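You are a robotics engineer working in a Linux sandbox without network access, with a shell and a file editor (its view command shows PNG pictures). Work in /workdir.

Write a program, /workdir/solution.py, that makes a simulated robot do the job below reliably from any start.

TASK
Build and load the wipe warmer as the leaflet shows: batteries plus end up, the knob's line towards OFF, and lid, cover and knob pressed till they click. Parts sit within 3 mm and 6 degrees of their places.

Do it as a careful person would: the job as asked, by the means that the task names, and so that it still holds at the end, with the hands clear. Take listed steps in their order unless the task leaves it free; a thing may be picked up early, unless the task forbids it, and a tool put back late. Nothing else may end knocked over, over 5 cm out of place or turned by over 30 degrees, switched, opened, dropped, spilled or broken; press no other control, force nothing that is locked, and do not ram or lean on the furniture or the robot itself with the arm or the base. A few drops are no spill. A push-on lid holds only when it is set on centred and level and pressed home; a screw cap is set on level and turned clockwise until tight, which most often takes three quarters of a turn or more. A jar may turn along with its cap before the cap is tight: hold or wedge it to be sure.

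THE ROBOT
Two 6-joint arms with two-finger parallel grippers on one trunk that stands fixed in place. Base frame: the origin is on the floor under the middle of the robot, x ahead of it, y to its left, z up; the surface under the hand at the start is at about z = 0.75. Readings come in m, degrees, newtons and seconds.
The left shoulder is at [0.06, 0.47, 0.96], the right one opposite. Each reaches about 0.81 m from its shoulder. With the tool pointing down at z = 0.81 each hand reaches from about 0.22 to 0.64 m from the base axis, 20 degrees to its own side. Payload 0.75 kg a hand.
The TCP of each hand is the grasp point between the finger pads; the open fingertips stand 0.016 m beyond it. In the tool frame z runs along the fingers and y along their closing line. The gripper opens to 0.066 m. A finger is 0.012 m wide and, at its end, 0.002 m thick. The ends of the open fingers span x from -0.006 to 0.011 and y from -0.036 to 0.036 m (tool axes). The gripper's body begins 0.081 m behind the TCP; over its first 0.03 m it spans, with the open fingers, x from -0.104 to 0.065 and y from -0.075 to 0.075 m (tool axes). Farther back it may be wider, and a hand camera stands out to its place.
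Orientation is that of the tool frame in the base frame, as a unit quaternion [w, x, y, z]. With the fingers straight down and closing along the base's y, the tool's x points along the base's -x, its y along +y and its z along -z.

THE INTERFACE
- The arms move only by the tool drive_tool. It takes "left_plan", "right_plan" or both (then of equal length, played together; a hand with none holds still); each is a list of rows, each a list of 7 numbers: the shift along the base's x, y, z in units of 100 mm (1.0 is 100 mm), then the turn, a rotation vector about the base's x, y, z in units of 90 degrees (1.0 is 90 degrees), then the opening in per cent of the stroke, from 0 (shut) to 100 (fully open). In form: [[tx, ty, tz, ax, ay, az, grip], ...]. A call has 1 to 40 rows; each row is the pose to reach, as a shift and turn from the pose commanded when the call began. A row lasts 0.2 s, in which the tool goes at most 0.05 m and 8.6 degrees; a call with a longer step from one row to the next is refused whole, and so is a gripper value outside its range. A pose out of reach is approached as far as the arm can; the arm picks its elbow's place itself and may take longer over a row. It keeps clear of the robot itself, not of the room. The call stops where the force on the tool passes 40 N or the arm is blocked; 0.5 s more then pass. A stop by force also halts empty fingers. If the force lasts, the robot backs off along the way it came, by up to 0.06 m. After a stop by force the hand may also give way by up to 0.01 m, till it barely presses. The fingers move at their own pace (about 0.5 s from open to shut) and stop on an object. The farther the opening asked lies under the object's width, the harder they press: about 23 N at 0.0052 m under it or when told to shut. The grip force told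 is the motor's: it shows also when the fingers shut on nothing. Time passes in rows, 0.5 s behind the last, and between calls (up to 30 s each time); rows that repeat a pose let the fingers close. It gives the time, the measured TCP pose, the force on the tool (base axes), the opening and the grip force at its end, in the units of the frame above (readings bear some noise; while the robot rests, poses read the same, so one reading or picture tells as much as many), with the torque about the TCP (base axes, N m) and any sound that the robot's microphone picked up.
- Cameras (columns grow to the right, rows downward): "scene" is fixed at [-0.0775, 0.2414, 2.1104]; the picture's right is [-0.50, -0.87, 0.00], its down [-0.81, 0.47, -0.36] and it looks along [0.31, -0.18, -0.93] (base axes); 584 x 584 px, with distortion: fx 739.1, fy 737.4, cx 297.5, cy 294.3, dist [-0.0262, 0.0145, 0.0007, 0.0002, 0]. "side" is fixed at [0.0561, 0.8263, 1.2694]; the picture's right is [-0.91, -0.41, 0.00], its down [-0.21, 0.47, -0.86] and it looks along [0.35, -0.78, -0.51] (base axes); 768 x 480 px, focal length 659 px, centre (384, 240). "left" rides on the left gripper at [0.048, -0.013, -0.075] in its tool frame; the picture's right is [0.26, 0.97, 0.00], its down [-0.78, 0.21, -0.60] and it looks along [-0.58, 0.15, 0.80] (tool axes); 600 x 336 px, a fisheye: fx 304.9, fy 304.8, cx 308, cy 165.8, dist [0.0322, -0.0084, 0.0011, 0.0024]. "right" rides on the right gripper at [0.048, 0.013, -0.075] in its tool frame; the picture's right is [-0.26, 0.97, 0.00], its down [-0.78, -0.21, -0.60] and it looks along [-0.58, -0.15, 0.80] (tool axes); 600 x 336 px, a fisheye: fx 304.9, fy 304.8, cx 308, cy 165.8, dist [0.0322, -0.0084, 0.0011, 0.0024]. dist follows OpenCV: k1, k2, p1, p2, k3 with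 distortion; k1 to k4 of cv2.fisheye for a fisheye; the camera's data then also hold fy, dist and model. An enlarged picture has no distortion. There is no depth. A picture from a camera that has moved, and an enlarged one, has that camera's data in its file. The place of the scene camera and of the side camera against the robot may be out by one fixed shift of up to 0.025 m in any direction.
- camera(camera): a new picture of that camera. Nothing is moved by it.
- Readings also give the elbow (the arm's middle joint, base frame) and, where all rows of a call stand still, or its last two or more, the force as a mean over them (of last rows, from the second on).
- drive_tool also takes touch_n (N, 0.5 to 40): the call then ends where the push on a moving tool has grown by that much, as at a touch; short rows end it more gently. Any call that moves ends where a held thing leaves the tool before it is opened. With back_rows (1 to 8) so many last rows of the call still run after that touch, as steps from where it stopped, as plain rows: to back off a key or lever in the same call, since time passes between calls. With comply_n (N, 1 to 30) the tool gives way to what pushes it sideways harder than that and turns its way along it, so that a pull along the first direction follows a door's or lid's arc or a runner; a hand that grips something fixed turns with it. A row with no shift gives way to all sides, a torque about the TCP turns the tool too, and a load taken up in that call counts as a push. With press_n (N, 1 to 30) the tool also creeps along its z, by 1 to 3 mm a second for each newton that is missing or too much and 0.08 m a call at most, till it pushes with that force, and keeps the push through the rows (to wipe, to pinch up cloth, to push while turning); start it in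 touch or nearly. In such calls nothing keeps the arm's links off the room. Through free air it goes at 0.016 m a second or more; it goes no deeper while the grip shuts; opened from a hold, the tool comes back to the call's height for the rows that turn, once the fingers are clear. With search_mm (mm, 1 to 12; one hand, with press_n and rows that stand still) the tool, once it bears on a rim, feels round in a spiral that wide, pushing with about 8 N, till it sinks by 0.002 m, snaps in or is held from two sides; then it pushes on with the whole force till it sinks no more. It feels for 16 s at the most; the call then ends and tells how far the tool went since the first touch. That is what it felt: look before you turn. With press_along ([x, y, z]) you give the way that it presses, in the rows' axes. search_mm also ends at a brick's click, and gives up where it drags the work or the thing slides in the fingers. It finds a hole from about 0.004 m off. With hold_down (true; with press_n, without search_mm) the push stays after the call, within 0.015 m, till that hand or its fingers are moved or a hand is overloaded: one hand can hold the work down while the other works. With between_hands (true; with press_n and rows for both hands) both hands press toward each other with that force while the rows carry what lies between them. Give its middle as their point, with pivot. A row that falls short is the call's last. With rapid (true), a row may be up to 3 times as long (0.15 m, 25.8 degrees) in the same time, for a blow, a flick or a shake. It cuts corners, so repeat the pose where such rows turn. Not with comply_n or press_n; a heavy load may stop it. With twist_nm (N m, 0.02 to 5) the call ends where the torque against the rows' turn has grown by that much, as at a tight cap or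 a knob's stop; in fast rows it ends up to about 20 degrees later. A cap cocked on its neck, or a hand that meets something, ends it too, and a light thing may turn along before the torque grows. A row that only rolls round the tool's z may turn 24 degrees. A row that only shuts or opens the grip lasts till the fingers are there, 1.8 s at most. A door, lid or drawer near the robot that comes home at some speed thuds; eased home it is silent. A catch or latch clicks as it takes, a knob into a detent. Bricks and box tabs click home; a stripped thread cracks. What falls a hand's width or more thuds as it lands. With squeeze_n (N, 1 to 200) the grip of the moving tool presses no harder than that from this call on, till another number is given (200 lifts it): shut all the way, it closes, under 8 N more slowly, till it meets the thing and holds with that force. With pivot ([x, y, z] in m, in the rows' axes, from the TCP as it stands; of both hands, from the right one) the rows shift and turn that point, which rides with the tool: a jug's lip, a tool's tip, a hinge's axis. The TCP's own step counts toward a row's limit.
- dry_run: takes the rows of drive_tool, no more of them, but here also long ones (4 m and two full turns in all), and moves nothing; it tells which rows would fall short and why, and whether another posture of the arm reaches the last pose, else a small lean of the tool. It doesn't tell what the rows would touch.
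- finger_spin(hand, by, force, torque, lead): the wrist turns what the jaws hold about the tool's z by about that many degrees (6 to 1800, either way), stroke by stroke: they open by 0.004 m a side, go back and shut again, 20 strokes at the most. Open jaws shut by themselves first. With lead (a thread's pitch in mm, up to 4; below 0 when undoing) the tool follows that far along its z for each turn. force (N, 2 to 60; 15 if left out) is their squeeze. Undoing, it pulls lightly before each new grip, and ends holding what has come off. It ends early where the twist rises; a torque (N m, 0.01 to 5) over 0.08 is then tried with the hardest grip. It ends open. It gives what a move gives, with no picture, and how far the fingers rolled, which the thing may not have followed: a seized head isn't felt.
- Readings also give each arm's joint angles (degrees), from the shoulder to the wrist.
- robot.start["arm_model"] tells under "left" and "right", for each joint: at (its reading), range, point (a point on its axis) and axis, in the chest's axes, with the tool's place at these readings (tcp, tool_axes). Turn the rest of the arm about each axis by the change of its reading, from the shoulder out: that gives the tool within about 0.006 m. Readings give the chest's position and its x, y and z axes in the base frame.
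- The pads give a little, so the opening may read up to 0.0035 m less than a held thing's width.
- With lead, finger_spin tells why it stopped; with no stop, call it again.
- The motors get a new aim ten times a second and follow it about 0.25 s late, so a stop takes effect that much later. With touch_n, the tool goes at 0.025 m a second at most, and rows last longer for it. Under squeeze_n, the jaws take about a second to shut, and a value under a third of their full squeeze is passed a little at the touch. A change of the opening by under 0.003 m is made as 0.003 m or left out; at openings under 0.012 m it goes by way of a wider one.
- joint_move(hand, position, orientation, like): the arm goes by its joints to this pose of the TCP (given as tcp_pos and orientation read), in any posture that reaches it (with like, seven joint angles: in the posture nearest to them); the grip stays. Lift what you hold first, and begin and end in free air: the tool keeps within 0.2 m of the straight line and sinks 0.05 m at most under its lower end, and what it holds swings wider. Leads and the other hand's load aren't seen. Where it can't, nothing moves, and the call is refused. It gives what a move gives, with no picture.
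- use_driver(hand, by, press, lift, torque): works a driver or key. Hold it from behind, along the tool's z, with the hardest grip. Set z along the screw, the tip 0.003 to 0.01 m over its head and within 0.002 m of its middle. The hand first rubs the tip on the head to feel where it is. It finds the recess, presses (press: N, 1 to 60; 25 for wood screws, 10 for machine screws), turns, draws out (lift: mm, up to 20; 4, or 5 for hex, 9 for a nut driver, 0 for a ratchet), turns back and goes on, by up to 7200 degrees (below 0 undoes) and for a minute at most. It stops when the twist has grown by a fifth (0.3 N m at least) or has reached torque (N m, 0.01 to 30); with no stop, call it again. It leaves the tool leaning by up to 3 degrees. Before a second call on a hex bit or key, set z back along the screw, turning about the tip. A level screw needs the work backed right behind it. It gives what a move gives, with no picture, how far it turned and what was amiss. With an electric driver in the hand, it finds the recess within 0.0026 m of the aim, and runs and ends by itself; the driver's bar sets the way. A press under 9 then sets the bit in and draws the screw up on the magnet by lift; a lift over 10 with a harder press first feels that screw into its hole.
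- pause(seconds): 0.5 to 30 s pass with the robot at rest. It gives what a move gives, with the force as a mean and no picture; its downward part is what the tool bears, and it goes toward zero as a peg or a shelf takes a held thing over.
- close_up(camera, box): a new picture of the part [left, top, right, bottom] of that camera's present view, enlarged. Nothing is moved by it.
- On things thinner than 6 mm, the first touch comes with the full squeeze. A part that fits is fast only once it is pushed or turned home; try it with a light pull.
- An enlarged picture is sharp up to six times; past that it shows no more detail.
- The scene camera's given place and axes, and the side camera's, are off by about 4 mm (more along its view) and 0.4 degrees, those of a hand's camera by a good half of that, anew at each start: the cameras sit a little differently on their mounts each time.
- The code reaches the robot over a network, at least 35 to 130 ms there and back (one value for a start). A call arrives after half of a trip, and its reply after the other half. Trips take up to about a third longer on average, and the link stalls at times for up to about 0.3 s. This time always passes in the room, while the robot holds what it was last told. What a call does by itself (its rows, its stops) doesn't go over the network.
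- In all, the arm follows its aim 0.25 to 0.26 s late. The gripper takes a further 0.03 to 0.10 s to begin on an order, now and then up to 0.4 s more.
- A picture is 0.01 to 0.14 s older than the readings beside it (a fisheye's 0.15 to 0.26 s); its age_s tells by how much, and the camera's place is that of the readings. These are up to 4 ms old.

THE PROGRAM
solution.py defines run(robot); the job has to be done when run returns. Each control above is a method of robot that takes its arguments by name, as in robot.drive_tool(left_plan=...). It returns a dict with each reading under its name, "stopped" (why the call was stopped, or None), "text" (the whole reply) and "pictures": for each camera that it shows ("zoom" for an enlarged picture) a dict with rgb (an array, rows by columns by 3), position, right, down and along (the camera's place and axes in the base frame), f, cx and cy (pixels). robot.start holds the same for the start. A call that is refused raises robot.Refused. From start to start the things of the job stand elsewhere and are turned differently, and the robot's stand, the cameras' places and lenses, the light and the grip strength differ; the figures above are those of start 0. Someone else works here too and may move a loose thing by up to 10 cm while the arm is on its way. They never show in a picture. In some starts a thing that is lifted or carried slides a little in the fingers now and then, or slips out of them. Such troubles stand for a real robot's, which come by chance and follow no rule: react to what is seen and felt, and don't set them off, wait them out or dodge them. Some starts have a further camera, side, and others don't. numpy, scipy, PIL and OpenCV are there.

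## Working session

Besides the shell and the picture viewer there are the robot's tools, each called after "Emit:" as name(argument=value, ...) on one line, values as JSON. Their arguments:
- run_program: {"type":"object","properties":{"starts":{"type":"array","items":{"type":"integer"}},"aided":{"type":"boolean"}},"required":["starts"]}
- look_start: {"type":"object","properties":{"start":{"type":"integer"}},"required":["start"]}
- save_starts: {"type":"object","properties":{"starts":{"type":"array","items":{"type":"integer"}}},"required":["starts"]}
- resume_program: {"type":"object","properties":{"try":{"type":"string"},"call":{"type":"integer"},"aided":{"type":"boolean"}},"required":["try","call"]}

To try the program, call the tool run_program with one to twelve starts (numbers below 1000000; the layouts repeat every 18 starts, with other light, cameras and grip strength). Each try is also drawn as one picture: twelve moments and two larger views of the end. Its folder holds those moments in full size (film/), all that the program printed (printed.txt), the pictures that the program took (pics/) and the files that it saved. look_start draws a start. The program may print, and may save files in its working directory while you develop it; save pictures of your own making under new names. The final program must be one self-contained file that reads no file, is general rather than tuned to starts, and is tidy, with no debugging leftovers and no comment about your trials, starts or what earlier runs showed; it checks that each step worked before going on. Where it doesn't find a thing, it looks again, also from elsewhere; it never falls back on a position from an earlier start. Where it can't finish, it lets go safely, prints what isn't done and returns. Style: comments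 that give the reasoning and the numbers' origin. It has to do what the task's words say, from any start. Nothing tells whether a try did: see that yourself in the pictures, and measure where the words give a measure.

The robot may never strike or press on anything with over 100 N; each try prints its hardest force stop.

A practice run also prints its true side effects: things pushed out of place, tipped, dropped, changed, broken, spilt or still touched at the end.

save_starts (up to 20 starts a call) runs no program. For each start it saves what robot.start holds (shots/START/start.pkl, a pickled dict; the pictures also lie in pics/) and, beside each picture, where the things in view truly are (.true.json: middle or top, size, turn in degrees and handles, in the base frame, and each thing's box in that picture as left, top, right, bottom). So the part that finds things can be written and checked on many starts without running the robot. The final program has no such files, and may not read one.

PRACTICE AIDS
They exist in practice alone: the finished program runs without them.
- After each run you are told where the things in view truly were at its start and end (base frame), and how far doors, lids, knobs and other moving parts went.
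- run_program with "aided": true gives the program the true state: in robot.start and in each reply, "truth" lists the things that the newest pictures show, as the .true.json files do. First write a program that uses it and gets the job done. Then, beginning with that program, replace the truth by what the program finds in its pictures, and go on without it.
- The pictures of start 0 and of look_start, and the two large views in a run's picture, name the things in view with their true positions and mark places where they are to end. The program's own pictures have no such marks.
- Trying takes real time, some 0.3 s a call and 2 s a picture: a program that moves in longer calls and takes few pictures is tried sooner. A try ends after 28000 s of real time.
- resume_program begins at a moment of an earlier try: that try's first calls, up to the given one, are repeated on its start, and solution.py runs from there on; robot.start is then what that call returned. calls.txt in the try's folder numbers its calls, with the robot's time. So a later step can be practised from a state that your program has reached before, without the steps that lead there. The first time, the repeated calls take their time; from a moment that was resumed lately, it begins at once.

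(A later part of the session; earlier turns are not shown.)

```bash
cd /workdir; md5sum solution.py bak/final_028.py; ls runs/029_start162; cat runs/029_start162/printed.txt; wc -l runs/029_start162/calls.txt; ls runs/029_start162/pics | wc -l
```

```text
b92fc35b63cb2e1ff142057a9c2c489e  solution.py
b92fc35b63cb2e1ff142057a9c2c489e  bak/final_028.py
calls.txt
film
film.png
pics
printed.txt
solution.py
Heater plate, attempt 1: the heater plate is not where it was expected
Lid, attempt 1: the housing is not where it was expected
Lid, attempt 2: stopped in row 18 (left hand): the arm was blocked; the commanded pose is now the measured one
The wipe warmer is built and loaded.
411 runs/029_start162/calls.txt
254
```

```bash
cd /workdir; grep -n -i "block" runs/029_start162/calls.txt | cut -c1-400; head -c 1500 runs/029_start162/calls.txt; wc -l src/*.py solution.py
```

```text
1 1.9 s joint_move
2 4.0 s joint_move
3 4.1 s close_up
4 12.8 s close_up
5 18.9 s drive_tool
6 19.0 s close_up
7 24.8 s drive_tool
8 24.9 s close_up
9 28.6 s drive_tool
10 28.6 s close_up
11 32.9 s drive_tool
12 33.0 s close_up
13 40.8 s drive_tool
14 46.2 s drive_tool
15 46.2 s close_up
16 52.2 s drive_tool
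17 52.2 s close_up
18 55.8 s drive_tool
19 55.9 s close_up
20 60.2 s drive_tool
21 60.3 s close_up
22 68.7 s drive_tool
23 68.8 s close_up
24 68.9 s close_up
25 77.8 s close_up
26 92.2 s drive_tool
27 92.2 s close_up
28 98.7 s drive_tool
29 98.8 s close_up
30 106.4 s close_up
31 107.2 s close_up
32 113.5 s close_up
33 126.8 s drive_tool
34 126.9 s close_up
35 129.1 s drive_tool
36 129.2 s close_up
37 131.3 s drive_tool
38 131.4 s close_up
39 164.4 s drive_tool
40 164.4 s close_up
41 167.5 s drive_tool
42 167.5 s close_up
43 168.7 s drive_tool
44 170.9 s drive_tool
45 175.9 s drive_tool
46 176.0 s close_up
47 178.3 s drive_tool
48 178.4 s close_up
49 179.8 s drive_tool
50 181.2 s drive_tool
51 182.6 s drive_tool
52 183.9 s drive_tool
53 186.1 s drive_tool
54 187.9 s drive_tool
55 189.7 s drive_tool
56 191.4 s drive_tool
57 193.2 s drive_tool
58 194.6 s drive_tool
59 196.3 s drive_tool
60 198.2 s drive_tool
61 199.2 s drive_tool
62 201.6 s drive_tool
63 203.2 s drive_tool
64 204.9 s drive_tool
65 206.5 s drive_tool
66 206.5 s close_up
67 213.2 s drive_tool
68 213.2 s close_up
69 216.3 s drive_tool
70 216.3 s close_up
71 218.7 s drive_tool
72 220.8 s drive_tool
73 226.0 s dr   113 src/a_base.py
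   138 src/b_shape.py
   215 src/c_parts.py
   171 src/d_vision.py
   121 src/e_search.py
    89 src/g_kin.py
    68 src/h_hand.py
   214 src/i_arm.py
   154 src/j_bench.py
   235 src/k_plan.py
    85 src/l_calibrate.py
   279 src/m_transfer.py
   230 src/p_job.py
    75 src/z_dev.py
  2085 solution.py
  4272 total
```

View /workdir/runs/029_start162/film.png

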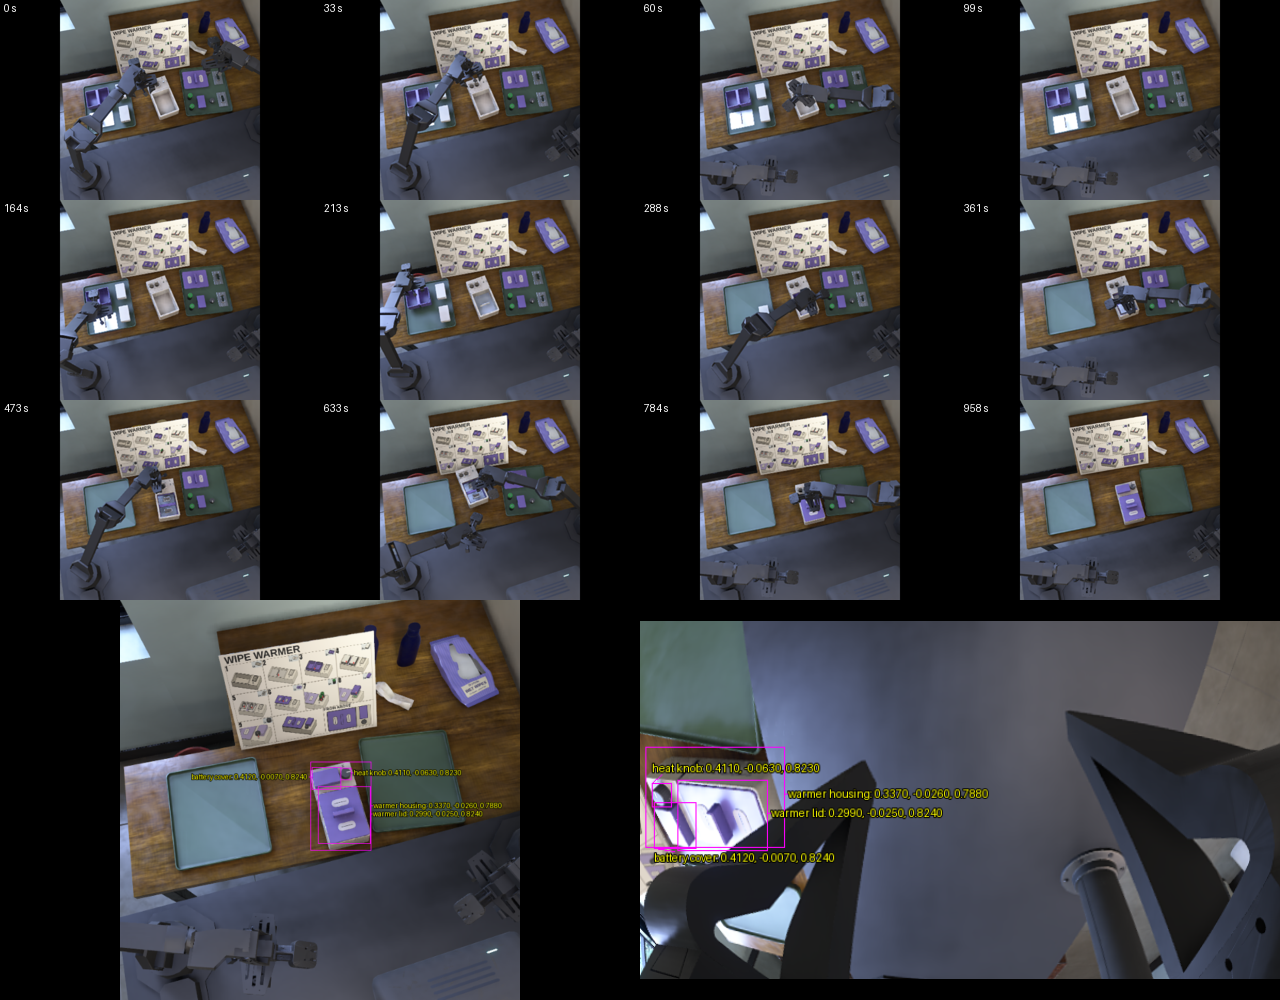

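```bash
cd /workdir; cat src/i_arm.py src/j_bench.py
```

```text
# ----------------------------------------------------------------------------
# One arm. Its poses are the true ones: the readings corrected by the joints'
# offsets, which are found anew from the hand camera's pictures.
# ----------------------------------------------------------------------------

WIDE_BOX = [60, 0, 540, 160]       # of a hand camera's picture: the fingers and all that is under them
STIFFNESS = np.array([45, 220, 220, 15, 50, 8]) * RAD     # N m a degree, from pressing on a table
MOST_PUSH = 33.0                   # N as read; one more stage would run into the robot's stop at 40
ROW_MM, ROW_DEGREES = 34.0, 6.0    # under the limits of 50 and 8.6, with room for the slack


def slack(radius):
    """Where friction leaves each joint against its aim after moving up (first row) or down.

    The shoulder bears the arm's weight, so its share grows with the tool's distance.
    """
    far = (radius - 350) / 200
    return np.array([[-0.28, 0.28 + 0.27 * far, 0.0, -0.16, -0.1, -0.22],
                     [0.3, 1.42 + 0.75 * far, 0.93, 0.18, 0.17, 0.33]])


class Arm:
    def __init__(self, robot, side):
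        self.robot, self.side = robot, side
        self.chain = Chain(robot.start, side)
        self.offsets = np.zeros(6)
        self.slack_error = np.zeros((2, 6))
        self.opening = FULL_OPENING        # as asked for; width is as read
        self.heard = ""
        self.read(robot.start)
        self.command, self.adrift = self.chain.tool(self.joints), True     # adrift: the command is a guess
        self.given_mount = inv(self.command) @ camera_pose(robot.start["pictures"][side])
        self.mount = self.given_mount
        # Over the robot's own platform the arm hides nothing and is clear of the other one.
        # The way there leads through the gate, round the arm's own base.
        inward = -np.sign(self.chain.shoulder[1])
        self.rest = flat(*self.chain.shoulder + (-80, 225 * inward, 60), 110 * inward) @ DOWN
        self.gate = flat(*self.chain.shoulder + (190, 215 * inward, 40), 48 * inward) @ DOWN

    def read(self, reply):
        joints = np.array(reply[self.side + "_joint angles"])[[0, 1, 3, 4, 5, 6]] * self.chain.signs
        # The angles are rounded to 0.1 degree, or 1 mm; the tool's place is read ten times finer.
        miss = np.array(reply[self.side + "_tcp_pos"]) * 1000 - self.chain.tool(joints)[:3, 3]
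        self.joints = joints + np.linalg.pinv(self.chain.jacobian(joints)[:3]) @ miss
        self.width = reply[self.side + "_grip_width"] * 1000
        self.force = np.array(reply[self.side + "_wrist_force"], float)

    @property
    def tool(self):
        return self.chain.tool(self.joints + self.offsets)

    def send(self, aims):
        """Play rows of joint aims. Rows count from the pose last commanded, so that is kept."""
        for first in range(0, len(aims), 40):
            poses = [self.chain.tool(aim) for aim in aims[first:first + 40]]
            rows = [[*map(float, between(self.command, pose) / np.repeat([100, 90], 3)),
                     float(100 * self.opening / FULL_OPENING)] for pose in poses]
            try:
                reply = self.robot.drive_tool(**{self.side + "_plan": rows})
            except self.robot.Refused as refusal:
                raise Trouble(f"a move was refused: {refusal}") from refusal
            self.read(reply)
            self.heard += "".join(line for line in reply["text"].splitlines() if line.startswith("heard"))
            self.command = poses[-1]
            if reply["stopped"] or "commanded pose is now the measured" in reply["text"]:
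                self.command, self.adrift = self.chain.tool(self.joints), True
            if reply["stopped"]:
                raise Trouble(reply["stopped"])

    def follow(self, path, push=0.0, free=True):
        """Go through the poses, each joint aimed ahead by its friction, bearing down by push (N)."""
        wanted = np.vstack([self.joints, self.chain.solve(np.array(path)) - self.offsets])
        count = len(wanted)
        aims = []
        for k, (joints, load) in enumerate(zip(wanted, np.broadcast_to(push, count))):
            travel = wanted[min(k + 2, count - 1)] - wanted[max(k - 3, 0)]
            way = np.clip(travel / 0.12, -1, 1)
            share = np.array([1 + way, 1 - way]) / 2
            radius = norm(self.chain.tool(joints)[:2, 3] - self.chain.shoulder[:2])
            torque = -load * self.chain.jacobian(joints)[2] / RAD / 1000
            aims.append(joints - (share * (slack(radius) + self.slack_error)).sum(0) + torque / STIFFNESS)
        self.send(self.lead_in(aims[0]) + aims[1:] + aims[-1:])
        if free:
            self.slack_error += 0.2 * share * np.clip(self.joints - wanted[-1], -0.4, 0.4)

    def haul(self, goal):
        """Drag a load. The soft joints pull only by trailing their aims, so most of that lead is kept."""
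        lead = self.chain.solve(self.command) - self.joints
        self.send(self.lead_in(self.chain.solve(self.chain.within_reach(goal)) - self.offsets + 0.9 * lead, 7))

    def lead_in(self, aim, pace=ROW_MM):
        """Rows from the present command to this aim."""
        step = between(self.command, self.chain.tool(aim))
        count = int(max(norm(step[:3]) / pace, norm(step[3:]) / ROW_DEGREES)) + 1
        return list(np.linspace(self.chain.solve(self.command), aim, count + 1)[1:])

    def line(self, start, end, pace=ROW_MM):
        """Poses along a straight line, eased in and out. The wrist turns the way its joints allow."""
        first, last = self.chain.solve(start), self.chain.solve(end)
        shares = np.linspace(0, 1, 9)
        samples = [self.chain.tool(first + share * (last - first)) for share in shares]
        turning = 8 * max(norm(between(a, b)[3:]) for a, b in zip(samples, samples[1:]))
        length = max(norm(end[:3, 3] - start[:3, 3]) / pace, turning / ROW_DEGREES)
        speeds = np.array([0.4] + [1.0] * int(np.ceil(length - 0.8)) + [0.4])
        path = []
        for share in np.cumsum(speeds) / speeds.sum():
            pose = self.chain.tool(first + share * (last - first))
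            pose[:3, 3] = start[:3, 3] + share * (end[:3, 3] - start[:3, 3])
            path.append(self.chain.within_reach(pose))
        return path

    def go(self, *poses, pace=ROW_MM, **options):
        stops = [self.tool] + [self.chain.within_reach(pose) for pose in poses]
        self.follow([pose for a, b in zip(stops, stops[1:]) for pose in self.line(a, b, pace)], **options)

    @property
    def parked(self):
        return norm(between(self.tool, self.rest)[:3]) < 80

    def raised(self, pose, level):
        """The pose with its fingertips brought up to a level, as a list; empty if they are there already."""
        rise = level - apply(pose, TIP)[2]
        return [shift(z=rise) @ pose] if rise > 4 else []

    def travel(self, goal, level):
        """Up to a level, across and down."""
        first = [self.gate] if self.parked else self.raised(self.tool, level)
        self.go(*first, *self.raised(goal, level), goal)

    def park(self, level):
        if not self.parked:
            self.go(*self.raised(self.tool, level), self.gate, self.rest)

    def settle(self, pose, point, tolerance, tries=4):
        """Correct the pose until a point of the tool frame is within tolerance; height counts half."""
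        for attempt in range(tries + 1):
            miss = (apply(self.tool, point) - apply(pose, point)) * (1, 1, 0.5)
            if norm(miss) < tolerance or attempt == tries:
                return norm(miss)
            self.go(pose)

    def grip(self, opening):
        """Move the fingers; at 0 they squeeze whatever is between them."""
        self.opening = min(opening, FULL_OPENING)
        self.send([self.chain.solve(self.command)] * 2)

    def straddle(self, above, goal, width):
        """Come down the last stretch with the fingers either side of a thing."""
        self.opening = min(FULL_OPENING, width + 2 * FINGER_GAP)
        self.go(above, goal, pace=10)
        if self.settle(goal, TIP, 1.5, tries=2) > 3.5:
            raise Trouble("the fingers did not get to their place")

    def seize(self, width):
        self.grip(0)
        if not self.holds(width):
            raise Trouble(f"the fingers closed to {self.width:.1f} mm, not to {width:.1f}")

    def holds(self, width):
        """The pads give by up to 3.5 mm."""
        return self.opening == 0 and -3.6 < self.width - width < 2.5

    def release(self, rise):
        """Take the load off, open a little and go up."""
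        self.follow([self.tool] * 2, free=False)
        self.grip(self.width + 1.5 + 2 * PARTING_GAP)
        self.go(shift(z=rise) @ self.tool, pace=10)

    def press(self, pushes, enough):
        """Bear down harder and harder until enough() is true; tell whether it came true."""
        for push in pushes:
            if enough() or self.force[2] > MOST_PUSH:
                break
            try:
                self.follow([self.tool] * 3, push=push, free=False)
            except Trouble:
                break
            dev(None, 'push', None, push, self.force, self.width)  #DEV
        return enough()

    def clicked(self):
        return any(sound in self.heard for sound in ("click", "snap"))

    def go_to_rest(self):
        """A move by the joints to the resting pose also makes the commanded pose known."""
        try:
            reply = self.robot.joint_move(
                hand=self.side, position=list(map(float, self.rest[:3, 3] / 1000)),
                orientation=list(map(float, np.roll(Rotation.from_matrix(self.rest[:3, :3]).as_quat(), 1))),
                like=list(map(float, np.insert(self.chain.solve(self.rest) * self.chain.signs, 2, 0))))
        except self.robot.Refused:
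            self.go(self.rest)
        else:
            self.read(reply)
            self.adrift = bool(reply["stopped"])
            self.command = self.chain.tool(self.joints) if self.adrift else self.rest

    def look(self, box=WIDE_BOX):
        """The hand camera's view, taken at rest, with the fingers masked."""
        for _ in range(3):
            picture = self.robot.close_up(camera=self.side, box=box)["pictures"]["zoom"]
            drift = between(self.chain.tool(self.joints) @ self.given_mount, camera_pose(picture))
            if norm(drift * np.repeat([1, 2], 3)) < 1.0:
                break
            self.read(self.robot.pause(seconds=0.5))
        view = View(picture, self.tool @ self.mount)
        for profile in (WEDGE, ROOT):
            for finger in finger_points(profile, self.width):
                hull = cv2.convexHull(view.project(apply(self.tool, finger))[0].round().astype(np.int32))
                cv2.fillConvexPoly(view.free, hull, 0)
                cv2.polylines(view.free, [hull], True, 0, 9)
        return view


# ----------------------------------------------------------------------------
# The bench: what stands where.
# ----------------------------------------------------------------------------

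TABLE_HEIGHT = 750.0                           # from the robot's description
WORK_MIDDLE, WORK_HALF = (470, 0), (320, 600)  # the part of the table that the arms can get at
SCENE_PIXELS = 584


@dataclass(eq=False)
class Thing:
    kind: Kind
    pose: np.ndarray
    astray: bool = False       # it had to be hunted for, so it may lie askew or on something

    def overlaps(self, other):
        """Whether the middle of either lies within the other's footprint."""
        return any((np.abs(apply(inv(a.pose) @ b.pose, b.kind.shape.middle) - a.kind.shape.middle)
                    < a.kind.shape.size / 2 + (6, 6, 30)).all() for a, b in ((self, other), (other, self)))

    def coincides(self, other):
        return norm(self.pose[:3, 3] - other.pose[:3, 3]) < 12 and other.kind is self.kind


def strongest(finds, wanted, least):
    """Things of the wanted kinds, from the best (kind, fit) finds that are not in each other's place."""
    wanted, things = list(wanted), []
    for kind, fit in sorted(finds, key=lambda find: -find[1].score ** 3 * find[1].support ** 0.5):
        thing = Thing(kind, fit.pose)
        if kind in wanted and fit.score > least and not any(map(thing.overlaps, things)):
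            wanted.remove(kind)
            things.append(thing)
    return things


class Bench:
    def __init__(self, robot):
        self.robot = robot
        self.scene_error = np.zeros(3)     # the scene camera's true place less its given one
        self.table = Thing(TABLE, shift(*WORK_MIDDLE, TABLE_HEIGHT))
        # The housing's shape grows by each part that goes in.
        self.housing = Thing(replace(HOUSING, shape=housing_shape()), self.table.pose)
        self.leaflets, self.trays, self.parts = [], [], []

    @property
    def level(self):
        return self.table.pose[2, 3]

    @property
    def clear(self):
        """A level at which fingertips pass over everything; the lid's handle, the highest, ends at 90."""
        return self.level + 108

    def obstacles(self, *apart):
        things = [self.table, self.housing] + self.leaflets + self.trays + self.parts
        return [(thing.kind.shape, thing.pose) for thing in things if thing not in apart]

    def on_ground(self, part):
        """The part's pose, raised if it seems sunk into the table or a tray."""
        in_tray = any(map(part.overlaps, self.trays))
        lowest = apply(part.pose, np.vstack([part.kind.shape.edges[:, :3], np.zeros(3)]))[:, 2].min()
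        return shift(z=max(0.0, self.level + TRAY_FLOOR * in_tray - lowest)) @ part.pose

    def scene(self, middle=None, half=0.0):
        """The scene camera's whole view, or so many mm round a point of it."""
        box = np.array([0, 0, SCENE_PIXELS, SCENE_PIXELS])
        if middle is not None:
            whole = self.robot.start["pictures"]["scene"]
            x, y, depth = apply(inv(camera_pose(whole)), middle - self.scene_error)
            pixel = np.array([x, y]) * whole["f"] / depth + (whole["cx"], whole["cy"])
            half = min(round(half * whole["f"] / depth), SCENE_PIXELS // 2)
            box = np.tile(np.clip(pixel.round(), half, SCENE_PIXELS - half), 2) + (-half, -half, half, half)
        picture = self.robot.close_up(camera="scene", box=list(map(int, box)))["pictures"]["zoom"]
        return View(picture, shift(*self.scene_error) @ camera_pose(picture))

    def find_large_things(self, sigma_z):
        """With the arms out of the way, find the leaflet and the trays in the scene; true if the housing too."""
        view, middle = self.scene(), self.table.pose[:3, 3]

        def best(kind, count, least, others=()):
            fits = search(view, kind, middle, WORK_HALF, others, count + 4, sigma_z=0.6 * sigma_z)
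            return strongest([(kind, fit) for fit in fits], [kind] * count, least)

        self.leaflets, self.trays = best(LEAFLET, 1, 0.8), best(TRAY, 2, 0.7)
        for thing in self.leaflets + self.trays:
            thing.pose = levelled(thing.pose, self.level)
        kind, others = self.housing.kind, self.obstacles(self.housing, *self.parts)
        for rough in best(kind, 2, 0.5, others):
            place = rough.pose[:3, 3]
            near = self.scene(place, 230)
            fits = search(near, kind, place, (20, 20), others, sigma_z=sigma_z)
            dev(near, 'findh', [(kind.shape, f.pose) for f in fits[:1]], [round(f.score, 2) for f in fits])  #DEV
            for found in strongest([(kind, fit) for fit in fits], [kind], 0.7):
                self.housing.pose = found.pose
                return True
        return False

    def housing_shows_at(self, pose, least):
        view, shape = self.scene(pose[:3, 3], 230), self.housing.kind.shape
        fit = fit_edges([view], shape, pose, np.diag([3, 3, 0.3, 0.1, 0.1, 1]))
        dev(view, 'still', [(shape, fit.pose)], fit.score, between(pose, fit.pose))  #DEV
        return fit.score > least and norm(between(pose, fit.pose)) < 4

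    def find_parts(self, view, middle, kinds):
        """All likely (kind, fit) finds of these kinds, on or beside a tray."""
        middle = np.append(middle[:2], self.level + TRAY_FLOOR)
        return [(kind, fit) for kind in dict.fromkeys(kinds)
                for fit in search(view, kind, middle, (220, 220), self.obstacles(*self.parts))
                if not self.housing.overlaps(Thing(kind, fit.pose))]

    def see_housing(self, view, spot, sigma):
        """Bring the housing's pose up to date from a hand's view; sigma is its doubt about a spot of it."""
        housing, best = self.housing, Fit(self.housing.pose)
        # Its many parallel edges can catch a fit beside the truth, which then scores under 0.8.
        for wider, tries in ((1, 6), (3, 40)):
            errors = spread(np.multiply(sigma, (wider, wider, 1, 1, 1, wider)),
                            housing.pose @ shift(*spot), housing.pose)
            fit = best_fit([view], housing.kind.shape, housing.pose, errors, self.obstacles(housing), tries,
                           (8 + 6 * wider, 10, 5, 3))
            dev(view, 'hous', [(housing.kind.shape, fit.pose)], fit.score, fit.support, between(housing.pose @ shift(*spot), fit.pose @ shift(*spot)))  #DEV
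            best = fit if fit.merit > best.merit else best
            if best.score > 0.8:
                break
        if best.score < 0.65:
            raise Trouble("the housing is not where it was expected")
        housing.pose = best.pose

    def see_part(self, view, part, sigma):
        """Bring a loose part's pose up to date from a hand's view.

        Where the part is expected its edges are proof enough; from so near, glare can take its colour.
        """
        shape, others = part.kind.shape, self.obstacles(part)
        errors = spread(sigma, shift(*apply(part.pose, shape.middle)), part.pose)
        fit = best_fit([view], shape, part.pose, errors, others, tries=20)
        dev(view, 'part', [(shape, fit.pose)], fit.score, fit.support, between(part.pose, fit.pose))  #DEV
        if fit.score < 0.62:
            raise Trouble(f"the {part.kind.name} is not where it was expected")
        part.pose = by_pointer(view, shape, fit.pose)

    def sits(self, view, part, seat):
        """Whether the view shows the part in its seat. One picture tells height poorly; that is felt."""
        shape, pose = part.kind.shape, self.housing.pose @ seat
        top = shift(z=shape.size[2])
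        errors = spread((1, 1, 2, 1, 1, 3), pose @ top, pose)
        fit = judged([view], shape, fit_edges([view], shape, pose, errors, self.obstacles(part), (7, 4, 3)))
        miss = between(pose @ top, by_pointer(view, shape, fit.pose) @ top)
        sight = apply(pose, top[:3, 3]) - view.pose[:3, 3]
        miss[:2] -= sight[:2] / sight[2] * min(0.0, miss[2])      # it can't lie under its seat
        dev(view, 'sits', [(shape, fit.pose)], fit.score, fit.support, miss, truth(part.kind))  #DEV
        # Once a part is down in its hole, that keeps it within the 3 mm asked for; 1 mm more is the picture's doubt.
        return fit.score > 0.55 and norm(miss[:2]) < 4 and miss[2] < 4.5 and norm(miss[3:]) < 6
```

```bash
cd /workdir; cat src/m_transfer.py
```

```text
# ----------------------------------------------------------------------------
# One part's way from where it lies to its seat.
# ----------------------------------------------------------------------------

CLICK_PUSHES = (10, 16, 22, 27, 32, 36)  # N; a catch takes 2 to 25, and the robot stops at 40
DEEP = 20.0                              # so far inside its hole a part can't miss its seat


class Transfer:
    def __init__(self, bench, part, grasp, seat):
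        self.bench, self.part, self.grasp = bench, part, grasp
        self.arm, self.kind = grasp.arm, part.kind
        self.seat = seat @ turn(z=grasp.twist)
        self.origin = part.pose
        self.last_place = part.pose[:3, 3]
        self.held = inv(grasp.pose)       # the part in the tool frame
        self.cant = CANTED[0]
        self.arm.heard = ""

    def above(self, height):
        """The tool so far up from its grasp, in a direction that passes the gripped faces of a tilted part too."""
        closing = self.part.pose[:3, :3] @ unit(self.grasp.pose[:3, 1] * (1, 1, 0))
        return shift(*height * unit(UP - closing[2] * closing)) @ self.part.pose @ self.grasp.pose @ self.cant

    def approach(self):
        """Look at the part from just above; tell whether it lies as the grasp was planned for."""
        arm, part = self.arm, self.part
        arm.opening = FULL_OPENING
        arm.travel(self.above(60), self.bench.clear)
        self.bench.see_part(arm.look(), part, (4, 4, 2, 2, 2, 3) if part.astray else (6, 6, 2, 0.7, 0.7, 3))
        self.cant = CANTED[picking_strain(arm, part.pose @ self.grasp.pose).argmin()]
        dev(None, 'cant', None, tilt_of(self.cant), norm(arm.chain.wrist(self.above(0))))  #DEV
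        change, self.origin = between(self.origin, part.pose), part.pose
        return norm(change[:3]) < 15 and norm(change[3:]) < 12

    def take(self):
        arm, kind = self.arm, self.kind
        goal = self.above(0)
        arm.straddle(self.above(kind.shape.size[2] - kind.tips + 12), goal, self.grasp.width)
        self.bench.see_part(arm.look(), self.part, (2, 2, 2, 0.7, 0.7, 3))
        held = self.cant @ inv(arm.tool) @ self.part.pose
        miss = apply(held, kind.tips * UP) - apply(self.held, kind.tips * UP)
        if norm(miss) > 6:
            raise Trouble(f"the {kind.name} is not between the fingers")
        if norm(miss) > 2.5:
            arm.settle(self.above(0), TIP, 1.2, tries=2)
            held = self.cant @ inv(arm.tool) @ self.part.pose
        self.held = shift(y=-apply(held, kind.tips * UP)[1]) @ held      # the fingers centre and square it
        arm.seize(self.grasp.width)
        arm.go(shift(z=60) @ goal, pace=15)
        if not arm.holds(self.grasp.width):
            raise Trouble(f"the {kind.name} has slipped")

    def see_held(self, view, sigma, reaches):
        """Find the part in the fingers. It can slide and swing between them, so if need be look wider."""
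        tool, shape = self.arm.tool, self.kind.shape
        guess, tips = tool @ self.held, tool @ shift(*TIP)
        best = fit_edges([view], shape, guess, spread(sigma, tips, guess), reaches=reaches)
        # Mostly it slides straight down. Edges behind it can feign a swing, so that has to fit clearly better.
        for slip, gain in (((1, 0.6, 5, 0.7, 1, 1.5), 0.2), ((5, 0.6, 5, 1, 10, 4), 0.38)):
            if best.score < 0.9:
                far = best_fit([view], shape, guess, spread(slip, tips, guess), (), 16, (12, 6, 3))
                dev(None, 'far', None, best.score, far.score, between(self.held, inv(tool) @ far.pose))  #DEV
                best = far if far.score - best.score > gain * min(1 - best.score, 0.25) else best
        dev(view, 'held', [(self.kind.shape, best.pose)], best.score, best.support, between(self.held, inv(tool) @ best.pose), self.arm.width)  #DEV
        if best.score < 0.6 or not self.arm.holds(self.grasp.width):
            raise Trouble(f"the {self.kind.name} is not in the fingers as it should be")
        self.part.pose = by_pointer(view, shape, best.pose)
        self.held = inv(tool) @ self.part.pose

    def over(self, height, aside=(0, 0)):
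        """The tool's pose that holds the part so high over its seat."""
        return self.bench.housing.pose @ self.seat @ shift(*aside, height) @ inv(self.held)

    def height(self, point=None):
        """How high the part's foot, or another point of the tool frame, is over the seat."""
        point = self.held[:3, 3] if point is None else point
        return apply(inv(self.bench.housing.pose @ self.seat) @ self.arm.tool, point)[2]

    def see_both(self, doubt):
        """One picture shows both part and housing, so the arm's errors drop out."""
        view, yaw = self.arm.look(), 80 / self.kind.shape.size.max()
        self.see_held(view, doubt * np.array([0.6, 0.3, 0.6, 0.5, 0.8, yaw]), (int(5 * doubt), 5, 3))
        self.bench.see_housing(view, apply(self.seat, self.kind.mouth * UP),
                               doubt * np.array([1.2, 1.2, 1, 0.3, 0.3, 0.4]))

    def aim(self, gap, doubt):
        """Look, and bring the part to a gap over its hole."""
        arm, mouth = self.arm, self.kind.mouth
        self.see_both(doubt)
        if (norm(arm.chain.wrist(self.over(mouth + 4))) > FREE_STRETCH
                or room(self.over(self.kind.drop), arm.width, self.bench.obstacles(self.part)) <= -0.5):
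            raise Trouble(f"the {self.kind.name} can't be set in as it is held")
        arm.go(self.over(mouth + gap), pace=6)

    def enter(self):
        """Get the part's foot into its hole.

        The play is about 1 mm, as large as the joints' stick and slip. So the
        part is set down lightly, and if it stays on the rim it is lifted and
        set down again, each time a little farther out along a spiral.
        """
        arm, mouth, neck = self.arm, self.kind.mouth, self.kind.mouth - self.kind.neck
        maybe_drop(self)  #DEV
        arm.travel(self.over(mouth + 24), self.bench.clear + self.kind.tips)
        self.aim(9, 2.5)
        for hop in range(9):
            if hop % 3 == 0:
                self.aim(5, 1.0)
            aside = 0.7 * np.sqrt(max(0, hop - 1)) * np.array([np.cos(2.4 * hop), np.sin(2.4 * hop)])
            arm.settle(self.over(mouth + 4, aside), self.held[:3, 3], 1.0)
            arm.go(self.over(neck - 6, aside), pace=2.5, free=False)
            dev(None, 'hop', None, hop, (inv(self.bench.housing.pose @ self.seat) @ arm.tool @ self.held)[:3, 3] - neck * UP, arm.force, truth(self.kind))  #DEV
            if self.height() < neck - 2.7:
                return
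            arm.go(self.over(mouth + 6), pace=4)
        raise Trouble(f"the {self.kind.name} stays on the rim of its place")

    def lower(self):
        arm, kind = self.arm, self.kind
        # The arm pushes with 1.2 N for each mm that it is held back, so a stage is 15 mm at most.
        start = self.height()
        for goal in np.linspace(start, kind.drop, int(abs(start - kind.drop) / 15) + 2)[1:]:
            arm.go(self.over(goal or -3), pace=5, free=False)
            dev(None, 'down', None, self.height(), arm.force, truth(kind))  #DEV
            # An open catch keeps a part 2 mm up. One that seems to stick near the bottom of a
            # deep hole may just have slid in the fingers; it is let go and felt for afterwards.
            limit = max(goal + (4.5 if kind.clicks else 3), min(kind.drop + 14, kind.mouth - DEEP))
            if not arm.press((6, 12), lambda: self.height() < limit):
                raise Trouble(f"the {kind.name} sticks {self.height():.0f} mm over its seat")
        for push in CLICK_PUSHES if kind.clicks else ():
            if not arm.clicked() and (push == CLICK_PUSHES[0] or kind.shape.pointer):
                self.trim()
            arm.press([push], arm.clicked)
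        arm.release(kind.shape.size[2] - kind.tips + 12)

    def trim(self):
        """A click is for good, so look once more before it; the fluted knob can roll in the fingers at any push."""
        for degrees in (2, 2.5, 3, 4):
            self.see_both(1.0)
            miss = between(self.bench.housing.pose @ self.seat, self.part.pose)
            dev(None, 'trim', None, miss, truth(self.kind))  #DEV
            if norm(miss[:2]) > 4:
                break
            if norm(miss[3:] * (0.7, 0.7, 1.4 if self.kind.shape.pointer else 1)) < degrees or self.arm.clicked():
                return
            self.arm.go(self.over(1.5), self.over(-1), pace=3, free=False)
        raise Trouble(f"the {self.kind.name} does not stand true in its place")

    def press_home(self):
        """Shut fingertips press on the part's top, until it clicks or is felt to be down."""
        arm, kind = self.arm, self.kind
        top, upright = kind.shape.size[2], arm.tool
        corner = TIP - (np.clip(5 * upright[2, 0], -1, 1) * TIP_WIDTH / 2, 0, 0)    # the lower one, if it leans

        def at(height):
            spot = apply(self.bench.housing.pose @ self.seat, (top + height) * UP)
            return shift(*spot - apply(upright, corner)) @ upright

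        def down():
            return self.height(corner) < top + 2.5

        arm.grip(0)
        arm.go(at(kind.drop + 6), at(-2.5), pace=5, free=False)
        dev(None, 'tamp', None, self.height(corner) - top, arm.force, truth(kind))  #DEV
        home = arm.press(CLICK_PUSHES, arm.clicked) if kind.clicks else arm.press((6, 12, 20), down)
        arm.go(at(kind.drop + 15), pace=12)
        if not home:
            raise Trouble(f"the {kind.name} does not go home")

    def inspect(self):
        """Look whether the part sits in its place now that the hand is off it; if in doubt, from higher up."""
        arm, bench = self.arm, self.bench
        for rise in (10, 45, 80):
            arm.go(*arm.raised(arm.tool, bench.clear + rise) or [arm.tool])
            arm.grip(FULL_OPENING)
            view = arm.look()
            self.part.pose = bench.housing.pose @ self.seat
            bench.see_housing(view, apply(self.seat, self.kind.shape.middle), (2, 2, 2, 0.5, 0.5, 1))
            if bench.sits(view, self.part, self.seat):
                return
        raise Trouble(f"the {self.kind.name} does not sit in its place")

    def put_back(self):
        """Lay a part that is still in the fingers down where it came from."""
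        arm = self.arm
        if arm.opening == 0 and arm.width > 1.5 and not arm.clicked():
            tool = self.origin @ self.grasp.pose
            edges = self.kind.shape.edges[:, :3]
            sunk = apply(self.origin, edges)[:, 2].min() - apply(tool @ self.held, edges)[:, 2].min()
            arm.go(*arm.raised(arm.tool, self.bench.clear) or [arm.tool], pace=8, free=False)
            arm.travel(shift(z=sunk + 25) @ tool, self.bench.clear + self.kind.tips + sunk)
            arm.go(shift(z=sunk - 1.5) @ tool, pace=5, free=False)
            arm.release(40)

    def shift_to(self, place):
        """Set the part down somewhere else."""
        self.take()
        self.see_held(self.arm.look(), (1.5, 0.8, 1.5, 1.2, 2, 2), (12, 5, 3))
        self.origin, self.grasp = place, replace(self.grasp, pose=inv(self.held))
        self.put_back()
        self.part.pose = place

    def bring(self):
        try:
            self.take()
            self.enter()
            self.lower()
        except Trouble:
            self.last_place = self.arm.tool[:3, 3]
            self.put_back()
            raise

    def lodged(self):
        """After a failure and a new survey: whether the part is in its hole and can't be taken out again."""
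        for part in self.bench.parts:
            place = (inv(self.bench.housing.pose @ self.seat) @ part.pose)[:3, 3]
            if part.kind is self.kind and norm(place[:2]) < 6 and place[2] < 10 + self.kind.drop / 2:
                self.part = part
                if self.kind.drop:
                    return True
        return self.kind.clicks and self.arm.clicked()

    def come_back(self):
        self.arm.opening = FULL_OPENING
        self.arm.travel(self.over(self.kind.mouth + 30), self.bench.clear)
        self.bench.see_housing(self.arm.look(), self.seat[:3, 3], (3, 3, 2, 0.5, 0.5, 1))

    def finish(self):
        if self.kind.mouth > DEEP or self.kind.clicks and not self.arm.clicked():
            self.press_home()
        self.inspect()


def slide_housing(bench, grasp, path):
    """Drag the housing along the path. The hand leads the gripped spot; twisting it trims the housing's yaw."""
    arm, housing = grasp.arm, bench.housing
    spot = apply(grasp.pose, TIP)
    arm.opening = FULL_OPENING
    arm.travel(shift(z=60) @ housing.pose @ grasp.pose, bench.clear)
    bench.see_housing(arm.look(), spot, (3, 3, 2, 0.5, 0.5, 1))
    arm.straddle(shift(z=26) @ housing.pose @ grasp.pose, housing.pose @ grasp.pose, grasp.width)
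    bench.see_housing(arm.look(), spot, (1, 1, 1, 0.3, 0.3, 0.5))
    arm.settle(housing.pose @ grasp.pose, TIP, 1.5, tries=2)
    arm.seize(grasp.width)
    grip, lag = inv(levelled(housing.pose, bench.level)) @ arm.tool, 0.0

    def leading(angle):
        return shift(*spot) @ turn(z=angle) @ shift(*-spot) @ grip

    def haul(goal):
        last = arm.tool
        arm.haul(goal @ leading(np.clip(lag, -SLIDE_LAG, SLIDE_LAG)))
        view = arm.look()
        # The spot has gone with the fingers; the yaw lies between the old one and the goal's.
        pivot = shift(*apply(housing.pose, spot))
        halfway = pivot @ turn(z=between(housing.pose, goal)[5] / 2) @ inv(pivot) @ housing.pose
        housing.pose = shift(*apply(arm.tool, TIP) - apply(last, TIP)) @ halfway
        bench.see_housing(view, spot, (1.5, 1.5, 1.5, 0.5, 0.5, 3))
        return yaw_of(inv(housing.pose) @ arm.tool @ inv(grip))

    def distance(goal):
        return norm((apply(goal, spot) - apply(housing.pose, spot))[:2])

    goals = [levelled(goal, bench.level) for goal in path]
    pulls = 0
    while pulls < 7:
        while len(goals) > 1 and distance(goals[0]) < 20:
            goals, pulls = goals[1:], 0
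        if distance(goals[0]) < 8 or abs(between(housing.pose, goals[0])[5]) > 25:
            break
        lag, pulls = haul(goals[0]), pulls + 1
        dev(None, 'haul', None, len(goals), housing.pose[:2, 3], yaw_of(housing.pose), between(housing.pose, goals[0])[[0, 1, 5]], lag, arm.width, arm.force, arm.chain.solve(arm.command) - arm.joints)  #DEV
    arm.go(levelled(housing.pose, bench.level) @ grip, pace=8, free=False)
    arm.release(60)
    arm.grip(FULL_OPENING)
    bench.see_housing(arm.look(), spot, (3, 3, 2, 1, 1, 3))
```

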